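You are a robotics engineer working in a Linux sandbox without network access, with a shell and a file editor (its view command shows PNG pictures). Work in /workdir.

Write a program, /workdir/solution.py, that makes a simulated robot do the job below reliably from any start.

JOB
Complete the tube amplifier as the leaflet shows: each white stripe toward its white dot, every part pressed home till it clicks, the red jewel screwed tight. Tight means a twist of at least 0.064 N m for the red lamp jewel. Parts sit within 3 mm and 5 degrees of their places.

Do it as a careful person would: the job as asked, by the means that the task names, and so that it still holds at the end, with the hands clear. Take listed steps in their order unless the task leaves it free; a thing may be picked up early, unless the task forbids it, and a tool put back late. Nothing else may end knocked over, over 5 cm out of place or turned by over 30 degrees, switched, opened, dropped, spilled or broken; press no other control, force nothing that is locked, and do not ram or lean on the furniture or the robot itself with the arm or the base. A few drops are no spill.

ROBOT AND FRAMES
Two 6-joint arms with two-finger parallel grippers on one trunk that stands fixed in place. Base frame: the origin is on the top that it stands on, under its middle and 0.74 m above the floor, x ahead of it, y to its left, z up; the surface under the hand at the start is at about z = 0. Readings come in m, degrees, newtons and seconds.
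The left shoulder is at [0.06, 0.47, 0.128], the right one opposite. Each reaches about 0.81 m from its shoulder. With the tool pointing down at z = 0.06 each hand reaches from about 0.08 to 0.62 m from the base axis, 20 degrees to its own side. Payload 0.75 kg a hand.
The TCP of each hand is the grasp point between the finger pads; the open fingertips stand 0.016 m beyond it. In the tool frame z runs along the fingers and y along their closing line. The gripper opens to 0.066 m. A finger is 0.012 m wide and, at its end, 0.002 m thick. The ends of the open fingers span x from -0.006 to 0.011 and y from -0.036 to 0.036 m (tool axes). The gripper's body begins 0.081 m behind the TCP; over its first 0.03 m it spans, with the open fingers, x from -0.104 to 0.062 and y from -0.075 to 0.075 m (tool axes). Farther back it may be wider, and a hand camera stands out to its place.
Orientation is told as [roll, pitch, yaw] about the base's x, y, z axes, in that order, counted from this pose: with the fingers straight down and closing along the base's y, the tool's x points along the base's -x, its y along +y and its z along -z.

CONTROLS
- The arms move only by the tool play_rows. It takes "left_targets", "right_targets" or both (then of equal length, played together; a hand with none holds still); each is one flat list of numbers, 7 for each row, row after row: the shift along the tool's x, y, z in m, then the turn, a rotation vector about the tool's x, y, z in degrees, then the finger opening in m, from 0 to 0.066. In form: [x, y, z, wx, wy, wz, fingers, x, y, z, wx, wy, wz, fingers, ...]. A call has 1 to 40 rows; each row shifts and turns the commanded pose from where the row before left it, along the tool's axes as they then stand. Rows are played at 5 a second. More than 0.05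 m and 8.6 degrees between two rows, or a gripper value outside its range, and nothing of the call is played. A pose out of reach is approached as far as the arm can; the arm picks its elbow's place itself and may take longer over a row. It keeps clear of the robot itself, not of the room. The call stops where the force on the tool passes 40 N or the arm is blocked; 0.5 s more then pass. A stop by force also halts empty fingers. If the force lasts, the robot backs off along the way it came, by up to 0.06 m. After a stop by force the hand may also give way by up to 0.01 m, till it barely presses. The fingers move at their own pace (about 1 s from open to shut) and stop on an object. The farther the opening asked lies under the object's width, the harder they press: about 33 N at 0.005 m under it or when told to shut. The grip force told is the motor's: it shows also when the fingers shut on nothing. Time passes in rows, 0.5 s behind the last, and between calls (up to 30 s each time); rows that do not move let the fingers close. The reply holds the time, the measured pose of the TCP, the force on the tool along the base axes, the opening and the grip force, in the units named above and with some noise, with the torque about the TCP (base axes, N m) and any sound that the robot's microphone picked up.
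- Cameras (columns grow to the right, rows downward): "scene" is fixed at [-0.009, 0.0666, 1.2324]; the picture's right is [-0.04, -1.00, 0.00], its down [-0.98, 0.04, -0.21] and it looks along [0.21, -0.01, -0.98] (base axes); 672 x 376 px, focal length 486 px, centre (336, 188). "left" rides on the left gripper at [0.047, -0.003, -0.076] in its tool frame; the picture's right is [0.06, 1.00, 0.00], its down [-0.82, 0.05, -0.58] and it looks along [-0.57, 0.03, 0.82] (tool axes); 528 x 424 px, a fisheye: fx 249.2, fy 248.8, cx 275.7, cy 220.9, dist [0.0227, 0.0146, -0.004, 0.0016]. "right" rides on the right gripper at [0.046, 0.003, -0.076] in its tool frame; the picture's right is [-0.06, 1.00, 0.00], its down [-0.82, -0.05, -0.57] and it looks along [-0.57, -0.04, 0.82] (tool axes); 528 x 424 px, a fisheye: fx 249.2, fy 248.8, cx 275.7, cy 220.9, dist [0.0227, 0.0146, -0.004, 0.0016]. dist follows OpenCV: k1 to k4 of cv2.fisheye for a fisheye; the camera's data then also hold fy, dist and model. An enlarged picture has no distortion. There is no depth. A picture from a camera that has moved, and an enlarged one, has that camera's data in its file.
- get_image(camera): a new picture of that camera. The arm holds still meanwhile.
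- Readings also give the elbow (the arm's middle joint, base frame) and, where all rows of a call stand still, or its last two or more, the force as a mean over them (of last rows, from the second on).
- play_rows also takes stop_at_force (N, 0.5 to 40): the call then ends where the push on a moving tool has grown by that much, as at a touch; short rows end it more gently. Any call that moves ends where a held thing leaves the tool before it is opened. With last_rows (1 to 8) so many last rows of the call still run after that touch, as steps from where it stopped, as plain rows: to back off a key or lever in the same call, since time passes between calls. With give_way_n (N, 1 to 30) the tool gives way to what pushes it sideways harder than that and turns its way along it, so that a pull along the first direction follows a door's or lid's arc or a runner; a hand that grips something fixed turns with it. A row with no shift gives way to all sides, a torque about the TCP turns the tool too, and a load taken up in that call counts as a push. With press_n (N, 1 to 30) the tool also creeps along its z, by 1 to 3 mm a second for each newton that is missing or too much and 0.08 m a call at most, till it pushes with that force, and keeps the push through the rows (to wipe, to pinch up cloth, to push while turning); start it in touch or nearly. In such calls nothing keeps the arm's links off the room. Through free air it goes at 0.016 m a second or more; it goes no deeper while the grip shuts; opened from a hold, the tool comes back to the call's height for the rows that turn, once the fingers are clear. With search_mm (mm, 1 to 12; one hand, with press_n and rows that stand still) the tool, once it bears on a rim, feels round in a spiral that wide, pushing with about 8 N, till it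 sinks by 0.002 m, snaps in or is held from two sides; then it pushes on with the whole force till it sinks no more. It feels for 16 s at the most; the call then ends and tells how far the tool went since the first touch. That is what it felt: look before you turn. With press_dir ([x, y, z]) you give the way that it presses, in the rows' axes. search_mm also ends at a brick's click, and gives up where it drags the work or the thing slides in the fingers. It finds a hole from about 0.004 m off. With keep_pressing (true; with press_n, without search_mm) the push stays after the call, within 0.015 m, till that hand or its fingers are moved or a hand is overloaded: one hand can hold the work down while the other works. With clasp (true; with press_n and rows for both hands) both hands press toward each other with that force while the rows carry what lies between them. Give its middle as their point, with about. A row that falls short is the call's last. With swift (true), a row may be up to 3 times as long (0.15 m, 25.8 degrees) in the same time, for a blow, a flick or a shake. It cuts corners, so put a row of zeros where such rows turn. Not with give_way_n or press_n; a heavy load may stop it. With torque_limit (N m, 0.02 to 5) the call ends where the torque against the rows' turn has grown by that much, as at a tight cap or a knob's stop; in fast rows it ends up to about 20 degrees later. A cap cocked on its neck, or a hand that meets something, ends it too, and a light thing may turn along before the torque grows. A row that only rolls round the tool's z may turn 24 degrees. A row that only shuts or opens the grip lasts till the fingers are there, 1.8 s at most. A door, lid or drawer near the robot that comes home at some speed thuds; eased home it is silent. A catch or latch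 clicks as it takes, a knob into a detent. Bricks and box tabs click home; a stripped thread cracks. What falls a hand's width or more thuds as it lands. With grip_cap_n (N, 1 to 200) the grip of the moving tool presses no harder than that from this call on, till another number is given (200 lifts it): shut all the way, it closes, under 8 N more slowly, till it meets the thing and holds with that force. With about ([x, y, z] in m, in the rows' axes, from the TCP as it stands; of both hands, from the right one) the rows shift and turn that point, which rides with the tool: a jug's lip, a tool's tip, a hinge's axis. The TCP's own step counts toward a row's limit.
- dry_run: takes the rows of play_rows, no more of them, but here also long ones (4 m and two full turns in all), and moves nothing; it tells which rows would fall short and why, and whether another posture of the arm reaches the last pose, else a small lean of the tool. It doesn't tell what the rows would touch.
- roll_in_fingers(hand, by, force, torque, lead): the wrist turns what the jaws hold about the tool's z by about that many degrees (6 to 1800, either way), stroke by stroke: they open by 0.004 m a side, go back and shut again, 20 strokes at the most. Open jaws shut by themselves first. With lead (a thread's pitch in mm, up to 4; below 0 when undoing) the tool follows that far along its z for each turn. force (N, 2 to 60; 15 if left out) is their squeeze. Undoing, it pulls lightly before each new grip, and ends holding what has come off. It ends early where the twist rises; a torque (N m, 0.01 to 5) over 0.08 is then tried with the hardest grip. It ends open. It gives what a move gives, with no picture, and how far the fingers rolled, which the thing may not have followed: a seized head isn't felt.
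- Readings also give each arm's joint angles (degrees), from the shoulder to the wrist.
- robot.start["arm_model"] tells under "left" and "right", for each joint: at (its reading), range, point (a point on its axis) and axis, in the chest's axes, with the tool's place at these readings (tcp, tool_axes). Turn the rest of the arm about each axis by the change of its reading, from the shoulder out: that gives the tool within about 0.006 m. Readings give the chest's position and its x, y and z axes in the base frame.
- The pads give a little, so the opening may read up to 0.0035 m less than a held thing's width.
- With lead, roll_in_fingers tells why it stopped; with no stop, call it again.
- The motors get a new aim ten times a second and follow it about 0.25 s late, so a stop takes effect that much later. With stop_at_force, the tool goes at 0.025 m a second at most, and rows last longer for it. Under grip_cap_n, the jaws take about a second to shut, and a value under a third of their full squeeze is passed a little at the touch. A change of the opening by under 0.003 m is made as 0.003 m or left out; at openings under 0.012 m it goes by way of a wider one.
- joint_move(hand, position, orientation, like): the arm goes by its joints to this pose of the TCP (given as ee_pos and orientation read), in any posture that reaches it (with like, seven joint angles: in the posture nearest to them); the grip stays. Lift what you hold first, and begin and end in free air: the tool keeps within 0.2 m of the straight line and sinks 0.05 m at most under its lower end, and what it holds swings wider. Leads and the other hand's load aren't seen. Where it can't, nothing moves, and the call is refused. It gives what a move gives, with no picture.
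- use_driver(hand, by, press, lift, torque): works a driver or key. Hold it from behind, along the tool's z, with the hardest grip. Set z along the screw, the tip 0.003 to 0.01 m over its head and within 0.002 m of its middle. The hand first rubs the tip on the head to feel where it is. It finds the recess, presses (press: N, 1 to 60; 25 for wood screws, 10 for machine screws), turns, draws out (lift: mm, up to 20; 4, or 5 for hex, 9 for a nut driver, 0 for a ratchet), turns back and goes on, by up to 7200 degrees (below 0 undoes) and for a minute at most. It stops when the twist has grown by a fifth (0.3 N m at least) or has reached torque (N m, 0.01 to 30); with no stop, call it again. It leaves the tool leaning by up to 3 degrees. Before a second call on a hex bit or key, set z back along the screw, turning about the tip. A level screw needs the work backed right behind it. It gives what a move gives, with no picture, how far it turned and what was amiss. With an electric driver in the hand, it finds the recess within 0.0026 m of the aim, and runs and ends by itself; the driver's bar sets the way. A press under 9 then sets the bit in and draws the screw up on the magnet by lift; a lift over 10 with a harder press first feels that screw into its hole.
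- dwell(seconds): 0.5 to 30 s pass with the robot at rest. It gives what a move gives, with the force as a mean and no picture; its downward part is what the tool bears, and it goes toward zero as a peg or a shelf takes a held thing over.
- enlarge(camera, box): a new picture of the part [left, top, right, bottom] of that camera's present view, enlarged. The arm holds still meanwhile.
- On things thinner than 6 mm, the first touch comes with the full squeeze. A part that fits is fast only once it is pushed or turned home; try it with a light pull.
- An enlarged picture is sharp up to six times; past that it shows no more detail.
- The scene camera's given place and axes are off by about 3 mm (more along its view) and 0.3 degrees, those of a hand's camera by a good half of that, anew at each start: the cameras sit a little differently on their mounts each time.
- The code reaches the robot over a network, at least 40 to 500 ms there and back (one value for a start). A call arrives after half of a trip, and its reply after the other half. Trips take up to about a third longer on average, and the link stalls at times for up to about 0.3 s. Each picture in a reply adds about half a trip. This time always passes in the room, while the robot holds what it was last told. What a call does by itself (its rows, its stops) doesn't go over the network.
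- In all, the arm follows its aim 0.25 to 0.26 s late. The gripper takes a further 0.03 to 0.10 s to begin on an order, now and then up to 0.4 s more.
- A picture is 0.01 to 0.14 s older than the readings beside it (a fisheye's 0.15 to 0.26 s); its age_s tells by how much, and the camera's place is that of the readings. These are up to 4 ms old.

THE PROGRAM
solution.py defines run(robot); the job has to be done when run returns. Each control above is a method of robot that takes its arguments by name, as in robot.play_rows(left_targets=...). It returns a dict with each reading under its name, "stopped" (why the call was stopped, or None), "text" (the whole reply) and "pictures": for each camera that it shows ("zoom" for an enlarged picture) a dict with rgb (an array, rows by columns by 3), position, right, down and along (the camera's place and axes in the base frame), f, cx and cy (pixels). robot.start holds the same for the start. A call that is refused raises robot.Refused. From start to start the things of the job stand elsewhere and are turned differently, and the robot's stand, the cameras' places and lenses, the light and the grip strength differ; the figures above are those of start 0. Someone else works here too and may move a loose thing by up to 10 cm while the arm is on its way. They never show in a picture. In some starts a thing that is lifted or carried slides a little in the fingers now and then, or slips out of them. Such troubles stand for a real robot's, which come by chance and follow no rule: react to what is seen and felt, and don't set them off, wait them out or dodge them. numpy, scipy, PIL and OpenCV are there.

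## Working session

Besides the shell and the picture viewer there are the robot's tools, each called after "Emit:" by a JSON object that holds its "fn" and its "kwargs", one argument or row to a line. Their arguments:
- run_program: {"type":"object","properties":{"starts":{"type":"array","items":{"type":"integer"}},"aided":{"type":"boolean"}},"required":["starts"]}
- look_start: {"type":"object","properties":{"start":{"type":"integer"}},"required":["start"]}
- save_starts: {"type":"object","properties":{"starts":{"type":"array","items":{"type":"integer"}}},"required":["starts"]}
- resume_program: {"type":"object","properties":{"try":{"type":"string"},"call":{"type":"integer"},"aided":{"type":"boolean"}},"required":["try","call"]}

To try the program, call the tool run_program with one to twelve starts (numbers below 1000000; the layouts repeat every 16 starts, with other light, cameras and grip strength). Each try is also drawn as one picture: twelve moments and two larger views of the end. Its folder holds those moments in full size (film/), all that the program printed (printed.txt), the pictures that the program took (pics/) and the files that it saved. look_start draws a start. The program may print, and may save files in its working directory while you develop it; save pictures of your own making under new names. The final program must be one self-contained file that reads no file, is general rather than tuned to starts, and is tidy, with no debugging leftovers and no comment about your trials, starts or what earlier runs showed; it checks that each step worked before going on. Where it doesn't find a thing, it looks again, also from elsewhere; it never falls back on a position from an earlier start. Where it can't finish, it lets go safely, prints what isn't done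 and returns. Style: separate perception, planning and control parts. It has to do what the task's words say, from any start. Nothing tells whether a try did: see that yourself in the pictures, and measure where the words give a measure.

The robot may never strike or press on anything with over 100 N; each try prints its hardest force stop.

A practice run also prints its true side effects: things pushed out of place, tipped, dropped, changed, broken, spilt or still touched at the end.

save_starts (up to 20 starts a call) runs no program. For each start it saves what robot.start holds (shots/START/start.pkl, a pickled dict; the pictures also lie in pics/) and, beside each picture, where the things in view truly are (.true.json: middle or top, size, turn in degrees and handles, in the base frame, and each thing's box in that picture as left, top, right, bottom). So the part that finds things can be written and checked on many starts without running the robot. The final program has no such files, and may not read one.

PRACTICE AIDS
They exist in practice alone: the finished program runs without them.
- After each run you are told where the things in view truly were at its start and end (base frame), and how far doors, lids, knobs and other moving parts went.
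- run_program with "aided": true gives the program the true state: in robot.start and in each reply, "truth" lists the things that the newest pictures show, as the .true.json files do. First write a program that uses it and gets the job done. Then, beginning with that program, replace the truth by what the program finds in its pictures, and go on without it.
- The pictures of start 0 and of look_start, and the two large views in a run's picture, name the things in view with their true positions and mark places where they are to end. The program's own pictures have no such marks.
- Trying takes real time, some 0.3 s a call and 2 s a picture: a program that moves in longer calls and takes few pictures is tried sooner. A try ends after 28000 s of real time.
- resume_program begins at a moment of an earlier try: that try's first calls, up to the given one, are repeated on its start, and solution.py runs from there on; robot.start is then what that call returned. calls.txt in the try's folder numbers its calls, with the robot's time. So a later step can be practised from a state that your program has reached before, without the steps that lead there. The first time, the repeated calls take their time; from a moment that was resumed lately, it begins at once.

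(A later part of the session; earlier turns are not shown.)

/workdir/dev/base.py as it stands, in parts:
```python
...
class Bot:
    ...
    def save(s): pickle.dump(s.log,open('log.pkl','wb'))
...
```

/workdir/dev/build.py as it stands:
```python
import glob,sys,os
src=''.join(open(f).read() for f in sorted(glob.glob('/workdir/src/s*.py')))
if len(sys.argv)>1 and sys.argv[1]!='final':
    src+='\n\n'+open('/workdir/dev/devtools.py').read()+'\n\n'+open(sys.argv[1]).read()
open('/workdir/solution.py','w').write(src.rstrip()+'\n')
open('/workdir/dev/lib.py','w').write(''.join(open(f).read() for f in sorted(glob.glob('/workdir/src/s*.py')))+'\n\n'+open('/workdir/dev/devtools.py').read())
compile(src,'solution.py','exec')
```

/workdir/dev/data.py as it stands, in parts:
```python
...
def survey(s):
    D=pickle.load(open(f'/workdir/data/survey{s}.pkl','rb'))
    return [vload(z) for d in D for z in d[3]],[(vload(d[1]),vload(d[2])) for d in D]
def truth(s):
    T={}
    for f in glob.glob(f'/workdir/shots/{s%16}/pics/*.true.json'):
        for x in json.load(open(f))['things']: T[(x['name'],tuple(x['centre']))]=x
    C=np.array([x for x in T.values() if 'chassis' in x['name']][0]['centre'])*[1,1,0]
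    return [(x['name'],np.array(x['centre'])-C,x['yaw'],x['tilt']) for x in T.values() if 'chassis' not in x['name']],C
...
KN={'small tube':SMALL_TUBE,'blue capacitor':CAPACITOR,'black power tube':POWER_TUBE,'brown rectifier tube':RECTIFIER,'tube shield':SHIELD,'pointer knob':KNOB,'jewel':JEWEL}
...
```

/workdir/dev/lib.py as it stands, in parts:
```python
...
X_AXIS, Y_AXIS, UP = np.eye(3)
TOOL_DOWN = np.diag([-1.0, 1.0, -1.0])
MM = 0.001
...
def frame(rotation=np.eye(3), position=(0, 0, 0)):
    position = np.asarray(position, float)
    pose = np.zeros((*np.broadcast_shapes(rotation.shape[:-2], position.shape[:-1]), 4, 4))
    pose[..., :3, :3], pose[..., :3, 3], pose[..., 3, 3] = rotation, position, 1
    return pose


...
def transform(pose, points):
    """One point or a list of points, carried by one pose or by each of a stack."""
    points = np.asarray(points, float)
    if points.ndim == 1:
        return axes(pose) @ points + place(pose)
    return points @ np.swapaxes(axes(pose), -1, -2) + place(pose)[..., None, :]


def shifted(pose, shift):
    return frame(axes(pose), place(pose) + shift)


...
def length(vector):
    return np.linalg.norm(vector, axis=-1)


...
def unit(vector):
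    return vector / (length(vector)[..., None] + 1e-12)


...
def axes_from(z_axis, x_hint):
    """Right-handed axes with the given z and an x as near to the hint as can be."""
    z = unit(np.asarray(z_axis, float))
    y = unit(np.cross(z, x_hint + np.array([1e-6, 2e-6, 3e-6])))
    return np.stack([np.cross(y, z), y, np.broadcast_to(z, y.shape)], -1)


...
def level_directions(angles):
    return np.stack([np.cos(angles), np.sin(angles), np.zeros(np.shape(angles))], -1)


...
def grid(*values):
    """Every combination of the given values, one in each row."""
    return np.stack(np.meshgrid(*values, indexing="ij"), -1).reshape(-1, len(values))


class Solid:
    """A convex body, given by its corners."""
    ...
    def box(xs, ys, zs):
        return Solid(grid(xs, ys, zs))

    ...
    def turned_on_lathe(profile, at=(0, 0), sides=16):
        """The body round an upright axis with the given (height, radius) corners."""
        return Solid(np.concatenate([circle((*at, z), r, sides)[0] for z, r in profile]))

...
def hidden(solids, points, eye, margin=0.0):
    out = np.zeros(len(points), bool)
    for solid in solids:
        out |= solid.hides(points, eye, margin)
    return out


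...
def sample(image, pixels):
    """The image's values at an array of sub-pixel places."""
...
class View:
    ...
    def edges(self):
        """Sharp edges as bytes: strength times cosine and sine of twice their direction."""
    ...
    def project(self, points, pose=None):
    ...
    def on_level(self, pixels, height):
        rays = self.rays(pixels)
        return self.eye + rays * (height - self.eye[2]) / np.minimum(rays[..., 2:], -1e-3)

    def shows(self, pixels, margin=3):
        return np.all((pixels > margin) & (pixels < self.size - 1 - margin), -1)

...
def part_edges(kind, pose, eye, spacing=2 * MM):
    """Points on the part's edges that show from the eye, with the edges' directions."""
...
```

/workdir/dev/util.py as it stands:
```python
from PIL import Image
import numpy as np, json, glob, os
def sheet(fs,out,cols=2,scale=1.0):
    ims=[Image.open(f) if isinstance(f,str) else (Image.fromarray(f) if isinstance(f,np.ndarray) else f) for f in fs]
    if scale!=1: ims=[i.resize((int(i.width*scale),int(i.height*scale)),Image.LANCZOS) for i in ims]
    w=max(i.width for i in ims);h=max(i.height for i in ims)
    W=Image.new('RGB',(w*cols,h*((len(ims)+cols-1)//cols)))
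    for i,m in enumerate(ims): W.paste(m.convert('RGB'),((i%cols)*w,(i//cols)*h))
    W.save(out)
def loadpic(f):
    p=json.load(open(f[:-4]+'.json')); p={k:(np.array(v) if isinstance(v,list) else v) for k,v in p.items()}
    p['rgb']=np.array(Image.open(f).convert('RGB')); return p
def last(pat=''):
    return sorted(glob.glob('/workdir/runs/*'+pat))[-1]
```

```bash
cd /workdir; cat > src/s2_job.py <<'E'
# ======================================================================================
# The job: the kit and its parts, measured on the things themselves
# ======================================================================================

BOARD_SIZE, BOARD_TOP, DECK = np.array([0.14, 0.42]), 0.009, 0.057
DECK_MIDDLE = np.array([0.0, 0.0, DECK])
CAPACITOR_SOCKETS = [(0.07, y) for y in (-0.011, -0.065)]
OCTAL_SOCKETS = [(-0.004, y) for y in (0.143, 0.077, 0.011, -0.055, -0.136)]
NOVAL_SOCKETS = [(-0.069, y) for y in (0.149, 0.095, 0.041)]
KNOB_SHAFTS = [(-0.066, y) for y in (-0.013, -0.059, -0.105)]
LAMP_POST = (-0.072, -0.157)
CAPACITOR_TOP, OCTAL_TOP, NOVAL_TOP = DECK + 0.012, DECK + 0.0127, DECK + 0.007
SHAFT_TOP, POST_TOP = DECK + 0.015, DECK + 0.0125
WHITE_DOTS = ([(-0.025, y) for _, y in OCTAL_SOCKETS] + [(-0.088, y) for _, y in NOVAL_SOCKETS]
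              + [(-0.084, y) for _, y in KNOB_SHAFTS])


def transformer(right, left, top):
    return Solid(np.r_[grid((0.055, 0.085), (right, left), (DECK, top)),
                       grid((0.042, 0.098), (right + 0.003, left - 0.003), (DECK, top - 0.008))])


def stubs(places, radius, top):
    return [Solid.turned_on_lathe([(0, radius), (top, radius)], at, sides=12) for at in places]


CHASSIS = [Solid.box((-0.105, 0.105), (-0.18, 0.18), (0, DECK)), transformer(0.11, 0.172, 0.119),
           transformer(0.034, 0.096, 0.119), transformer(-0.172, -0.1, 0.129)]
FITTINGS = (stubs(CAPACITOR_SOCKETS + OCTAL_SOCKETS, 0.016, OCTAL_TOP) + stubs(NOVAL_SOCKETS, 0.0115, NOVAL_TOP)
            + stubs(KNOB_SHAFTS, 0.003, SHAFT_TOP) + stubs([LAMP_POST], 0.005, POST_TOP))
BOARD = ([Solid.box(*np.stack([-BOARD_SIZE, BOARD_SIZE], 1), (-0.01, BOARD_TOP))]
         + stubs([(0.078, 0.246), (-0.012, 0.246), (-0.012, 0.316), (-0.012, 0.386), (-0.102, 0.386)], 0.02, 0.024)
         + stubs([(-0.102, 0.246), (-0.102, 0.316)], 0.016, 0.022)
         + stubs([(-0.117, y) for y in (-0.244, -0.314, -0.384)], 0.016, 0.018))


def ground_height(points):
    """The height of the table, the board or the deck under the points."""
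    out = np.abs(points[..., :2])
    return np.where(np.all(out < CHASSIS[0].high[:2], -1), DECK, np.all(out < BOARD_SIZE, -1) * BOARD_TOP)


class Kind:
    """A kind of part: a body round its z axis, with z = 0 at the end that goes in first.

    Sizes are given in millimetres as (height, radius) pairs. `opaque` and `glass` are lists of
    convex outlines; `rims` are the circles that show as edges; `tint` names the colour of a
    stretch of the surface; `stripe` runs along the side that faces the part's x axis.
    """

    def __init__(self, name, opaque, glass=(), rims=(), tint=None, stripe=None):
        self.name = name
        self.outlines = [np.array(o) * MM for o in (*opaque, *glass)]
        self.solids = [Solid.turned_on_lathe(o, sides=24) for o in self.outlines]
        self.opaque = self.solids[:len(opaque)]
        self.rims = np.array(rims) * MM
        self.tint, self.tinted = (tint[0], np.array(tint[1]) * MM) if tint else (None, None)
        self.stripe = None if stripe is None else np.array(stripe) * MM
        self.height, self.radius = np.concatenate(self.outlines).max(0)
        self.middle = UP * self.height / 2


OCTAL_BASE = [[(0, 2.8), (1.2, 4), (13, 4)], [(13, 16), (35, 16)]]
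CAPACITOR = Kind("blue capacitor", [[(0, 5.1), (1, 6), (11, 6)], [(11, 16), (67, 16)]],
                 rims=[(0, 5.1), (11, 16), (18, 16.2), (20, 16.2), (58, 16.2), (60, 16.2), (67, 16), (67.2, 13.3)],
                 tint=("blue", [(23, 16), (55, 16)]))
POWER_TUBE = Kind("black power tube", OCTAL_BASE, [[(35, 14.5), (85, 14.5), (89, 13), (91.3, 10), (93, 4)]],
                  rims=[(13, 16), (35, 16), (45, 13.2), (77.5, 13.2)],
                  tint=("dark", [(15, 16), (33, 16)]), stripe=[(14, 16.2), (33, 16.2)])
RECTIFIER = Kind("brown rectifier", OCTAL_BASE, [[(35, 17.5), (98, 17.5), (102.5, 15.6), (105.3, 12), (107, 5)]],
                 rims=[(13, 16), (35, 16), (47, 16), (88.5, 16)],
                 tint=("brown", [(15, 16), (33, 16)]), stripe=[(14, 16.2), (33, 16.2)])
SMALL_TUBE = Kind("small tube", [[(6.2, 10.3), (10.2, 10.3)]],
                  [[(10.2, 10.3), (50.5, 10.3), (53.5, 9), (55.3, 6.5), (56.5, 3)]],
                  rims=[(6.2, 10.2), (10.2, 10.2), (17.5, 8.8), (44, 8.8)],
                  tint=("pale", [(7.5, 10.3), (9, 10.3)]), stripe=[(11, 10.6), (28, 10.6)])
SHIELD = Kind("tube shield", [[(0, 13.5), (59.8, 13.5)], [(59.8, 13), (62, 13)]],
              rims=[(0, 13.5), (0, 11.5), (59.9, 13.2), (62, 13), (62, 5.9)])
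KNOB = Kind("pointer knob", [[(0, 12.9), (16, 12.9), (19.2, 12.4)]], rims=[(0, 12.9), (19.2, 12.4)],
            tint=("dark", [(3, 12.9), (16, 12.9), (19.2, 12.4), (19.2, 4)]), stripe=[(19.4, 12), (19.4, 2)])
JEWEL = Kind("red jewel", [[(0, 10), (12.5, 10)], [(12.5, 8.9), (15, 8.2), (17.5, 6), (19, 2.5)]],
             rims=[(0, 10), (12.5, 10), (12.5, 8.9)], tint=("red", [(14, 8.5), (17.5, 6), (19, 2.5)]))
KIT = {CAPACITOR: 2, POWER_TUBE: 4, RECTIFIER: 1, SMALL_TUBE: 3, SHIELD: 3, KNOB: 3, JEWEL: 1}


E
cat > src/s5b_search.py <<'E'
# ======================================================================================
# Perception: finding the loose parts
# ======================================================================================

CELL, LAYER = 2 * MM, 4 * MM


class EdgeMap:
    """The edges of several views laid on level layers over the ground; where the views agree,
    they add up."""

    BASE = 0.02

    def __init__(self, views, low, high):
        self.low, self.shape = np.asarray(low), tuple(np.ceil((high - np.asarray(low)) / CELL).astype(int))
        self.places = self._places(self.low, self.shape)
        self.ground = np.where(ground_height(self.places) > 0, BOARD_TOP, 0)
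        self.sheets, self.layers = [self._lay_flat(view) for view in views], {}

    def _places(self, low, shape):
        cells = grid(np.arange(shape[0]), np.arange(shape[1]), [0]).reshape(*shape, 3)
        return cells * CELL + [*low, self.BASE]

    def _lay_flat(self, view):
        corners = view.on_level(grid((0, view.size[0]), (0, view.size[1])), self.BASE)[:, :2]
        corners = np.clip(corners, view.eye[:2] - view.eye[2], view.eye[:2] + view.eye[2])
        low = corners.min(0)
        places = self._places(low, (np.ptp(corners, axis=0) / CELL).astype(int) + 2)
        pixels = view.project(places)
        pixel_size = length(view.on_level(view.size / 2 + [[1, 0], [0, 1]], self.BASE)
                            - view.on_level(view.size / 2, self.BASE)).mean()
        soft = cv2.GaussianBlur(view.edges.astype(np.float32) - 128, (0, 0), 1.1 * MM / pixel_size)
        edge = sample(soft, pixels) @ [1, 1j] / 127
        along = np.sqrt(edge)
        (xu, xv), (yu, yv) = (np.moveaxis(np.gradient(pixels, axis=k), -1, 0) for k in (0, 1))
        flat = (yv * along.real - yu * along.imag) + 1j * (xu * along.imag - xv * along.real)
        flat = flat ** 2 * np.abs(edge) / (np.abs(flat) ** 2 + 1e-12)
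        shown = ~hidden(view.blinds, places.reshape(-1, 3), view.eye).reshape(places.shape[:2])
        weight = (shown & view.shows(pixels)) * unit(view.eye - places)[..., 2] ** 4
        return view.eye, low, np.dstack([flat.real * weight, flat.imag * weight, weight]).astype(np.float32)

    def _level(self, height):
        total = np.zeros((*self.shape, 3), np.float32)
        for eye, low, sheet in self.sheets:
            scale = (eye[2] - height) / (eye[2] - self.BASE)
            first = (eye[:2] + (low - eye[:2]) * scale - self.low) / CELL
            a = np.clip(first, 0, self.shape).astype(int)
            b = np.clip(first + np.multiply(sheet.shape[:2], scale), 0, self.shape).astype(int)
            if np.all(b > a):
                move = np.array([[scale, 0, first[1] - a[1]], [0, scale, first[0] - a[0]]])
                total[a[0]:b[0], a[1]:b[1]] += cv2.warpAffine(sheet, move, tuple((b - a)[::-1].tolist()))
        return total[..., :2] / (total[..., 2:] + 0.3)

    def layer(self, index, border):
        if index not in self.layers:
            both = np.where(self.ground[..., None] > 0, self._level(index * LAYER + BOARD_TOP),
                            self._level(index * LAYER))
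            self.layers[index] = [np.pad(both[..., k], border) for k in (0, 1)]
        return self.layers[index]

    def match(self, kind, pose, border=32):
        """How well the part's edges fit at every cell, for a pose given over the origin."""
        points, directions = part_edges(kind, pose, np.array([0.01, 0.0, 1.0]), 4 * MM)
        twice = 2 * np.arctan2(directions[:, 1], directions[:, 0])
        total = np.zeros(self.shape, np.float32)
        for (i, j), height, angle in zip(np.round(points[:, :2] / CELL).astype(int) + border, points[:, 2], twice):
            for image, share in zip(self.layer(round(height / LAYER), border), (np.cos(angle), np.sin(angle))):
                cv2.scaleAdd(image[i:i + self.shape[0], j:j + self.shape[1]], share / len(points), total, total)
        return total

    def guesses(self, kind, poses, count):
        """The poses at which the part fits best, the best first."""
        best, which = np.full(self.shape, -1, np.float32), np.zeros(self.shape, int)
        for index, pose in enumerate(poses):
            fit = self.match(kind, pose)
            which[fit > best] = index
            best = np.maximum(best, fit)
        peaks = np.argwhere((best == cv2.dilate(best, np.ones((7, 7)))) & (best > 0.02))
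        peaks = peaks[np.argsort(-best[tuple(peaks.T)])[:count]]
        return [(best[i, j], shifted(poses[which[i, j]], [*self.places[i, j, :2], self.ground[i, j]])) for i, j in peaks]


def resting_poses(kind):
    """The ways a part can rest over the origin, in groups that look alike."""
    headings = np.linspace(0, 2 * np.pi, 48 if kind.height > 0.03 else 16, endpoint=False)
    lying = axes_from(level_directions(headings), UP)
    return [frame(lying, UP * kind.radius - lying @ kind.middle), [np.eye(4), frame(TOOL_DOWN, UP * kind.height)]]


E
python3 dev/build.py dev/e7.py; cd dev; cat > t6.py <<'E'
from data import *
for s in map(int,sys.argv[1:]):
    Z,_=survey(s); T,C=truth(s); t=time.time()
    E=EdgeMap(Z,(-0.345,-0.68),np.array([0.3,0.68])); t1=time.time()
    line=''
    for k in KIT:
        G=[E.guesses(k,p,60) for p in resting_poses(k)]
        line+='\n  '+k.name+': '
        for n,c,yaw,tilt in T:
            if KN[n] is not k: continue
            g=G[0] if tilt>45 else G[1]
            r=[(i,sc) for i,(sc,p) in enumerate(g) if length((transform(p,k.middle)-c)[:2])<0.009]
            line+=('L' if tilt>45 else 'U')+('%d(%.2f) '%r[0] if r else 'MISS ')
    print(s,'%.1f %.1f'%(t1-t,time.time()-t1),line)
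    m=np.hypot(*E.layer(3,32)); Image.fromarray(np.clip(m*600,0,255).astype(np.uint8)[::-1,::-1]).resize((m.shape[1]*2,m.shape[0]*2)).save('/workdir/pics/a.png')
E
python3 t6.py 4 7
```

```text
4 2.9 3.3 
  blue capacitor: L2(0.17) L1(0.19) 
  black power tube: U0(0.19) L2(0.13) L1(0.14) L0(0.16) 
  brown rectifier: L0(0.13) 
  small tube: LMISS L0(0.13) L1(0.12) 
  tube shield: L0(0.24) U0(0.27) L1(0.20) 
  pointer knob: U1(0.19) U0(0.21) 
  red jewel: 
7 2.2 3.5 
  blue capacitor: L0(0.20) L1(0.18) 
  black power tube: U0(0.19) L1(0.13) L2(0.12) L0(0.16) 
  brown rectifier: L1(0.13) 
  small tube: L0(0.12) L28(0.09) 
  tube shield: L1(0.20) U0(0.27) L0(0.20) 
  pointer knob: U0(0.23) U1(0.21) U8(0.16) 
  red jewel: 
```

View /workdir/pics/a.png

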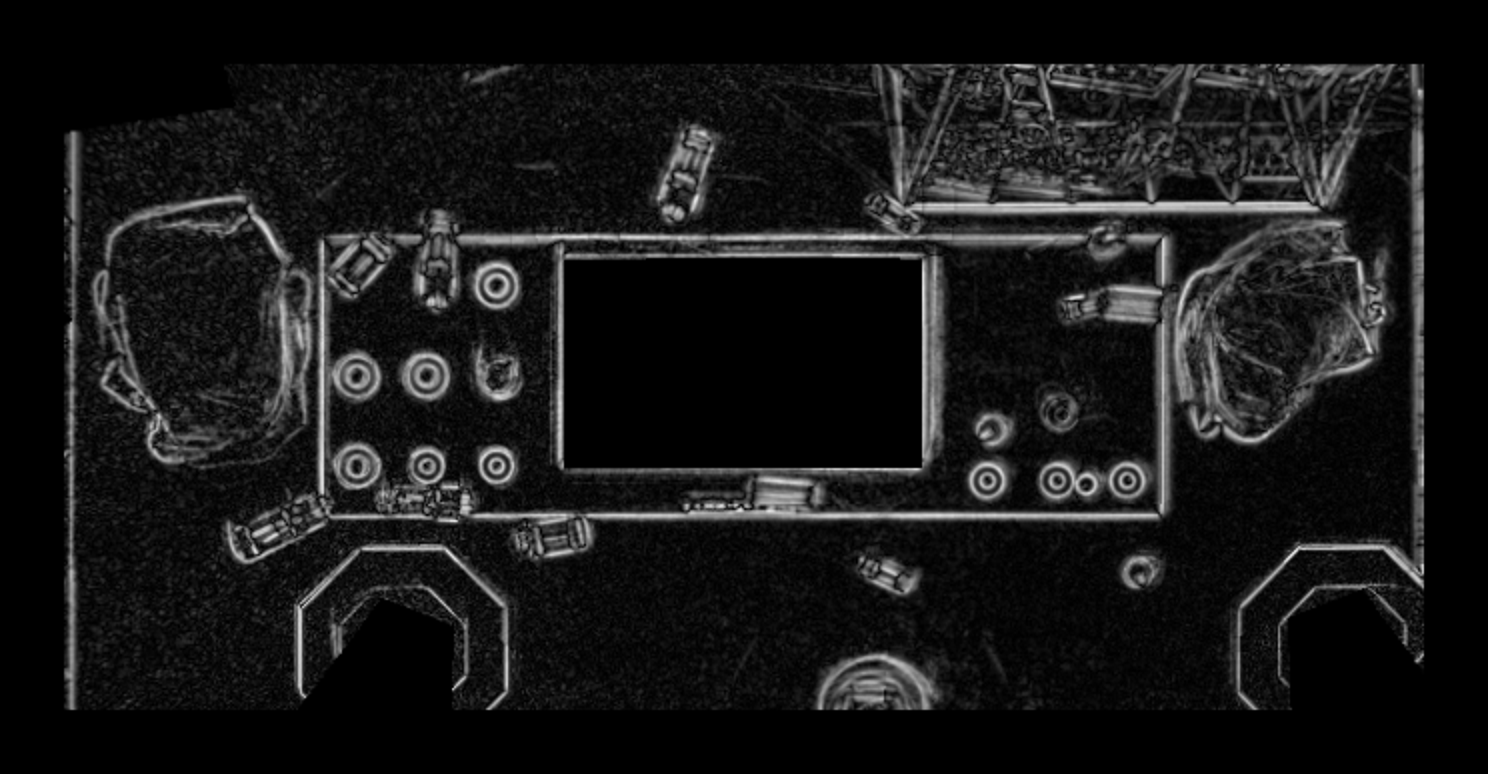

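```bash
cd /workdir; ls; wc -l src/*.py dev/*.py
```

```text
data
dev
pics
runs
shots
solution.py
src
start0
    23 src/s0_head.py
   179 src/s1_geometry.py
    85 src/s2_job.py
   126 src/s3_kinematics.py
   171 src/s4_view.py
    96 src/s5_parts.py
    89 src/s5b_search.py
   100 src/s7_arm.py
    54 dev/ba.py
    29 dev/ba2.py
    33 dev/ba3.py
    68 dev/base.py
     7 dev/build.py
    19 dev/cal.py
    13 dev/cal2.py
    35 dev/cal3.py
     5 dev/chassis.py
    29 dev/data.py
    70 dev/devtools.py
    46 dev/e1.py
    25 dev/e2.py
    27 dev/e3.py
    45 dev/e4.py
     7 dev/e5.py
    20 dev/e6.py
    22 dev/e7.py
   941 dev/lib.py
    17 dev/sag.py
    14 dev/t1.py
    10 dev/t2.py
    40 dev/t3.py
    33 dev/t4.py
    35 dev/t5.py
    15 dev/t6.py
    14 dev/util.py
    48 dev/vis.py
  2590 total
```

```bash
cd /workdir; cat src/s0_head.py src/s1_geometry.py src/s2_job.py
```

```text
"""Assemble the tube amplifier with two arms.

The file has four parts: the description of the job, perception, planning and control.
Places are given in the chassis frame: its origin is on the table under the middle of the
chassis, x points from the knobs to the transformers, y to the left and z up. Lengths are
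in metres, joint angles in degrees and all other angles in radians.
"""
from dataclasses import dataclass, field
from functools import cache, cached_property, partial

import cv2
import numpy as np
from scipy.optimize import least_squares
from scipy.spatial import ConvexHull
from scipy.spatial.transform import Rotation

cv2.setNumThreads(1)


class Failed(Exception):
    """A step did not work; the message tells why."""


# ======================================================================================
# Geometry. Poses are 4 x 4 matrices; most helpers also take whole stacks of them.
# ======================================================================================

X_AXIS, Y_AXIS, UP = np.eye(3)
TOOL_DOWN = np.diag([-1.0, 1.0, -1.0])
MM = 0.001
rad = np.radians


def rot_about(axis, angle):
    i, j = (axis + 1) % 3, (axis + 2) % 3
    turn = np.zeros((*np.shape(angle), 3, 3))
    turn[..., axis, axis] = 1
    turn[..., i, i] = turn[..., j, j] = np.cos(angle)
    turn[..., j, i] = np.sin(angle)
    turn[..., i, j] = -turn[..., j, i]
    return turn


rot_x, rot_y, rot_z = (partial(rot_about, axis) for axis in range(3))


def rot(vector):
    return Rotation.from_rotvec(np.array(vector, float)).as_matrix()


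def rot_vector(matrix):
    return Rotation.from_matrix(matrix).as_rotvec()


def turned(rotation, vector):
    return (rotation @ np.asarray(vector, float)[..., None])[..., 0]


def frame(rotation=np.eye(3), position=(0, 0, 0)):
    position = np.asarray(position, float)
    pose = np.zeros((*np.broadcast_shapes(rotation.shape[:-2], position.shape[:-1]), 4, 4))
    pose[..., :3, :3], pose[..., :3, 3], pose[..., 3, 3] = rotation, position, 1
    return pose


def place(pose):
    return pose[..., :3, 3]


def axes(pose):
    return pose[..., :3, :3]


def pointing(pose):
    return pose[..., :3, 2]


def inverse(pose):
    back = np.swapaxes(axes(pose), -1, -2)
    return frame(back, -turned(back, place(pose)))


def transform(pose, points):
    """One point or a list of points, carried by one pose or by each of a stack."""
    points = np.asarray(points, float)
    if points.ndim == 1:
        return axes(pose) @ points + place(pose)
    return points @ np.swapaxes(axes(pose), -1, -2) + place(pose)[..., None, :]


def shifted(pose, shift):
    return frame(axes(pose), place(pose) + shift)


def backed_off(pose, distance):
    return shifted(pose, -distance * pointing(pose))


def nudged(pose, step, about):
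    """The pose turned by step[:3] about a point and shifted by step[3:]."""
    turn = rot(step[:3])
    return frame(turn @ axes(pose), turn @ (place(pose) - about) + about + step[3:])


def length(vector):
    return np.linalg.norm(vector, axis=-1)


def dot(a, b):
    return np.sum(a * b, -1)


def unit(vector):
    return vector / (length(vector)[..., None] + 1e-12)


def wrap(angle):
    return (angle + np.pi) % (2 * np.pi) - np.pi


def angle_between(a, b):
    return np.arccos(np.clip(dot(unit(a), unit(b)), -1, 1))


def axes_from(z_axis, x_hint):
    """Right-handed axes with the given z and an x as near to the hint as can be."""
    z = unit(np.asarray(z_axis, float))
    y = unit(np.cross(z, x_hint + np.array([1e-6, 2e-6, 3e-6])))
    return np.stack([np.cross(y, z), y, np.broadcast_to(z, y.shape)], -1)


def pose_gap(a, b):
    """Distance and angle between two poses."""
    cosine = (np.sum(axes(a) * axes(b), (-1, -2)) - 1) / 2
    return length(place(a) - place(b)), np.arccos(np.clip(cosine, -1, 1))


def straight_line(start, end, step, turn_step=rad(6)):
    """Poses from after the start up to the end, evenly spaced."""
    shift, turn = place(end) - place(start), rot_vector(axes(start).T @ axes(end))
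    count = max(1, int(np.ceil(max(length(shift) / step, length(turn) / turn_step))))
    share = np.arange(1, count + 1)[:, None] / count
    return frame(axes(start) @ rot(turn * share), place(start) + shift * share)


def level_directions(angles):
    return np.stack([np.cos(angles), np.sin(angles), np.zeros(np.shape(angles))], -1)


def circle(centre, radius, count):
    """Points of a level circle with their outward normals."""
    normals = level_directions(np.arange(count) * 2 * np.pi / count)
    return np.asarray(centre) + radius * normals, normals


def grid(*values):
    """Every combination of the given values, one in each row."""
    return np.stack(np.meshgrid(*values, indexing="ij"), -1).reshape(-1, len(values))


class Solid:
    """A convex body, given by its corners."""

    def __init__(self, corners, planes=None):
        self.corners = np.asarray(corners, float)
        self.planes = np.unique(ConvexHull(self.corners).equations.round(7), axis=0) if planes is None else planes
        self.low, self.high = self.corners.min(0), self.corners.max(0)

    @staticmethod
    def box(xs, ys, zs):
        return Solid(grid(xs, ys, zs))

    @staticmethod
    def turned_on_lathe(profile, at=(0, 0), sides=16):
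        """The body round an upright axis with the given (height, radius) corners."""
        return Solid(np.concatenate([circle((*at, z), r, sides)[0] for z, r in profile]))

    def moved(self, pose):
        normals = self.planes[:, :3] @ axes(pose).T
        return Solid(transform(pose, self.corners), np.c_[normals, self.planes[:, 3] - normals @ place(pose)])

    def distance(self, points):
        """A lower bound of the points' distance; negative inside."""
        return (self.planes[:, :3] @ points.T + self.planes[:, 3:]).max(0)

    def hides(self, points, eye, margin=0.0):
        """Which points cannot be seen from the eye for this body, grown by the margin."""
        near = self.planes[:, :3] @ points.T + self.planes[:, 3:] - margin
        far = (self.planes[:, :3] @ eye + self.planes[:, 3] - margin)[:, None]
        crossing = near / np.where(near == far, 1e-12, near - far)
        enters = np.where(near > 0, np.where(far > 0, 2, crossing), 0).max(0)
        leaves = np.where((near <= 0) & (far > 0), crossing, 1).min(0)
        return enters < leaves


def hidden(solids, points, eye, margin=0.0):
    out = np.zeros(len(points), bool)
    for solid in solids:
        out |= solid.hides(points, eye, margin)
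    return out


# ======================================================================================
# The job: the kit and its parts, measured on the things themselves
# ======================================================================================

BOARD_SIZE, BOARD_TOP, DECK = np.array([0.14, 0.42]), 0.009, 0.057
DECK_MIDDLE = np.array([0.0, 0.0, DECK])
CAPACITOR_SOCKETS = [(0.07, y) for y in (-0.011, -0.065)]
OCTAL_SOCKETS = [(-0.004, y) for y in (0.143, 0.077, 0.011, -0.055, -0.136)]
NOVAL_SOCKETS = [(-0.069, y) for y in (0.149, 0.095, 0.041)]
KNOB_SHAFTS = [(-0.066, y) for y in (-0.013, -0.059, -0.105)]
LAMP_POST = (-0.072, -0.157)
CAPACITOR_TOP, OCTAL_TOP, NOVAL_TOP = DECK + 0.012, DECK + 0.0127, DECK + 0.007
SHAFT_TOP, POST_TOP = DECK + 0.015, DECK + 0.0125
WHITE_DOTS = ([(-0.025, y) for _, y in OCTAL_SOCKETS] + [(-0.088, y) for _, y in NOVAL_SOCKETS]
              + [(-0.084, y) for _, y in KNOB_SHAFTS])


def transformer(right, left, top):
    return Solid(np.r_[grid((0.055, 0.085), (right, left), (DECK, top)),
                       grid((0.042, 0.098), (right + 0.003, left - 0.003), (DECK, top - 0.008))])


def stubs(places, radius, top):
    return [Solid.turned_on_lathe([(0, radius), (top, radius)], at, sides=12) for at in places]


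CHASSIS = [Solid.box((-0.105, 0.105), (-0.18, 0.18), (0, DECK)), transformer(0.11, 0.172, 0.119),
           transformer(0.034, 0.096, 0.119), transformer(-0.172, -0.1, 0.129)]
FITTINGS = (stubs(CAPACITOR_SOCKETS + OCTAL_SOCKETS, 0.016, OCTAL_TOP) + stubs(NOVAL_SOCKETS, 0.0115, NOVAL_TOP)
            + stubs(KNOB_SHAFTS, 0.003, SHAFT_TOP) + stubs([LAMP_POST], 0.005, POST_TOP))
BOARD = ([Solid.box(*np.stack([-BOARD_SIZE, BOARD_SIZE], 1), (-0.01, BOARD_TOP))]
         + stubs([(0.078, 0.246), (-0.012, 0.246), (-0.012, 0.316), (-0.012, 0.386), (-0.102, 0.386)], 0.02, 0.024)
         + stubs([(-0.102, 0.246), (-0.102, 0.316)], 0.016, 0.022)
         + stubs([(-0.117, y) for y in (-0.244, -0.314, -0.384)], 0.016, 0.018))


def ground_height(points):
    """The height of the table, the board or the deck under the points."""
    out = np.abs(points[..., :2])
    return np.where(np.all(out < CHASSIS[0].high[:2], -1), DECK, np.all(out < BOARD_SIZE, -1) * BOARD_TOP)


class Kind:
    """A kind of part: a body round its z axis, with z = 0 at the end that goes in first.

    Sizes are given in millimetres as (height, radius) pairs. `opaque` and `glass` are lists of
    convex outlines; `rims` are the circles that show as edges; `tint` names the colour of a
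    stretch of the surface; `stripe` runs along the side that faces the part's x axis.
    """

    def __init__(self, name, opaque, glass=(), rims=(), tint=None, stripe=None):
        self.name = name
        self.outlines = [np.array(o) * MM for o in (*opaque, *glass)]
        self.solids = [Solid.turned_on_lathe(o, sides=24) for o in self.outlines]
        self.opaque = self.solids[:len(opaque)]
        self.rims = np.array(rims) * MM
        self.tint, self.tinted = (tint[0], np.array(tint[1]) * MM) if tint else (None, None)
        self.stripe = None if stripe is None else np.array(stripe) * MM
        self.height, self.radius = np.concatenate(self.outlines).max(0)
        self.middle = UP * self.height / 2


OCTAL_BASE = [[(0, 2.8), (1.2, 4), (13, 4)], [(13, 16), (35, 16)]]
CAPACITOR = Kind("blue capacitor", [[(0, 5.1), (1, 6), (11, 6)], [(11, 16), (67, 16)]],
                 rims=[(0, 5.1), (11, 16), (18, 16.2), (20, 16.2), (58, 16.2), (60, 16.2), (67, 16), (67.2, 13.3)],
                 tint=("blue", [(23, 16), (55, 16)]))
POWER_TUBE = Kind("black power tube", OCTAL_BASE, [[(35, 14.5), (85, 14.5), (89, 13), (91.3, 10), (93, 4)]],
                  rims=[(13, 16), (35, 16), (45, 13.2), (77.5, 13.2)],
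                  tint=("dark", [(15, 16), (33, 16)]), stripe=[(14, 16.2), (33, 16.2)])
RECTIFIER = Kind("brown rectifier", OCTAL_BASE, [[(35, 17.5), (98, 17.5), (102.5, 15.6), (105.3, 12), (107, 5)]],
                 rims=[(13, 16), (35, 16), (47, 16), (88.5, 16)],
                 tint=("brown", [(15, 16), (33, 16)]), stripe=[(14, 16.2), (33, 16.2)])
SMALL_TUBE = Kind("small tube", [[(6.2, 10.3), (10.2, 10.3)]],
                  [[(10.2, 10.3), (50.5, 10.3), (53.5, 9), (55.3, 6.5), (56.5, 3)]],
                  rims=[(6.2, 10.2), (10.2, 10.2), (17.5, 8.8), (44, 8.8)],
                  tint=("pale", [(7.5, 10.3), (9, 10.3)]), stripe=[(11, 10.6), (28, 10.6)])
SHIELD = Kind("tube shield", [[(0, 13.5), (59.8, 13.5)], [(59.8, 13), (62, 13)]],
              rims=[(0, 13.5), (0, 11.5), (59.9, 13.2), (62, 13), (62, 5.9)])
KNOB = Kind("pointer knob", [[(0, 12.9), (16, 12.9), (19.2, 12.4)]], rims=[(0, 12.9), (19.2, 12.4)],
            tint=("dark", [(3, 12.9), (16, 12.9), (19.2, 12.4), (19.2, 4)]), stripe=[(19.4, 12), (19.4, 2)])
JEWEL = Kind("red jewel", [[(0, 10), (12.5, 10)], [(12.5, 8.9), (15, 8.2), (17.5, 6), (19, 2.5)]],
             rims=[(0, 10), (12.5, 10), (12.5, 8.9)], tint=("red", [(14, 8.5), (17.5, 6), (19, 2.5)]))
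KIT = {CAPACITOR: 2, POWER_TUBE: 4, RECTIFIER: 1, SMALL_TUBE: 3, SHIELD: 3, KNOB: 3, JEWEL: 1}
```

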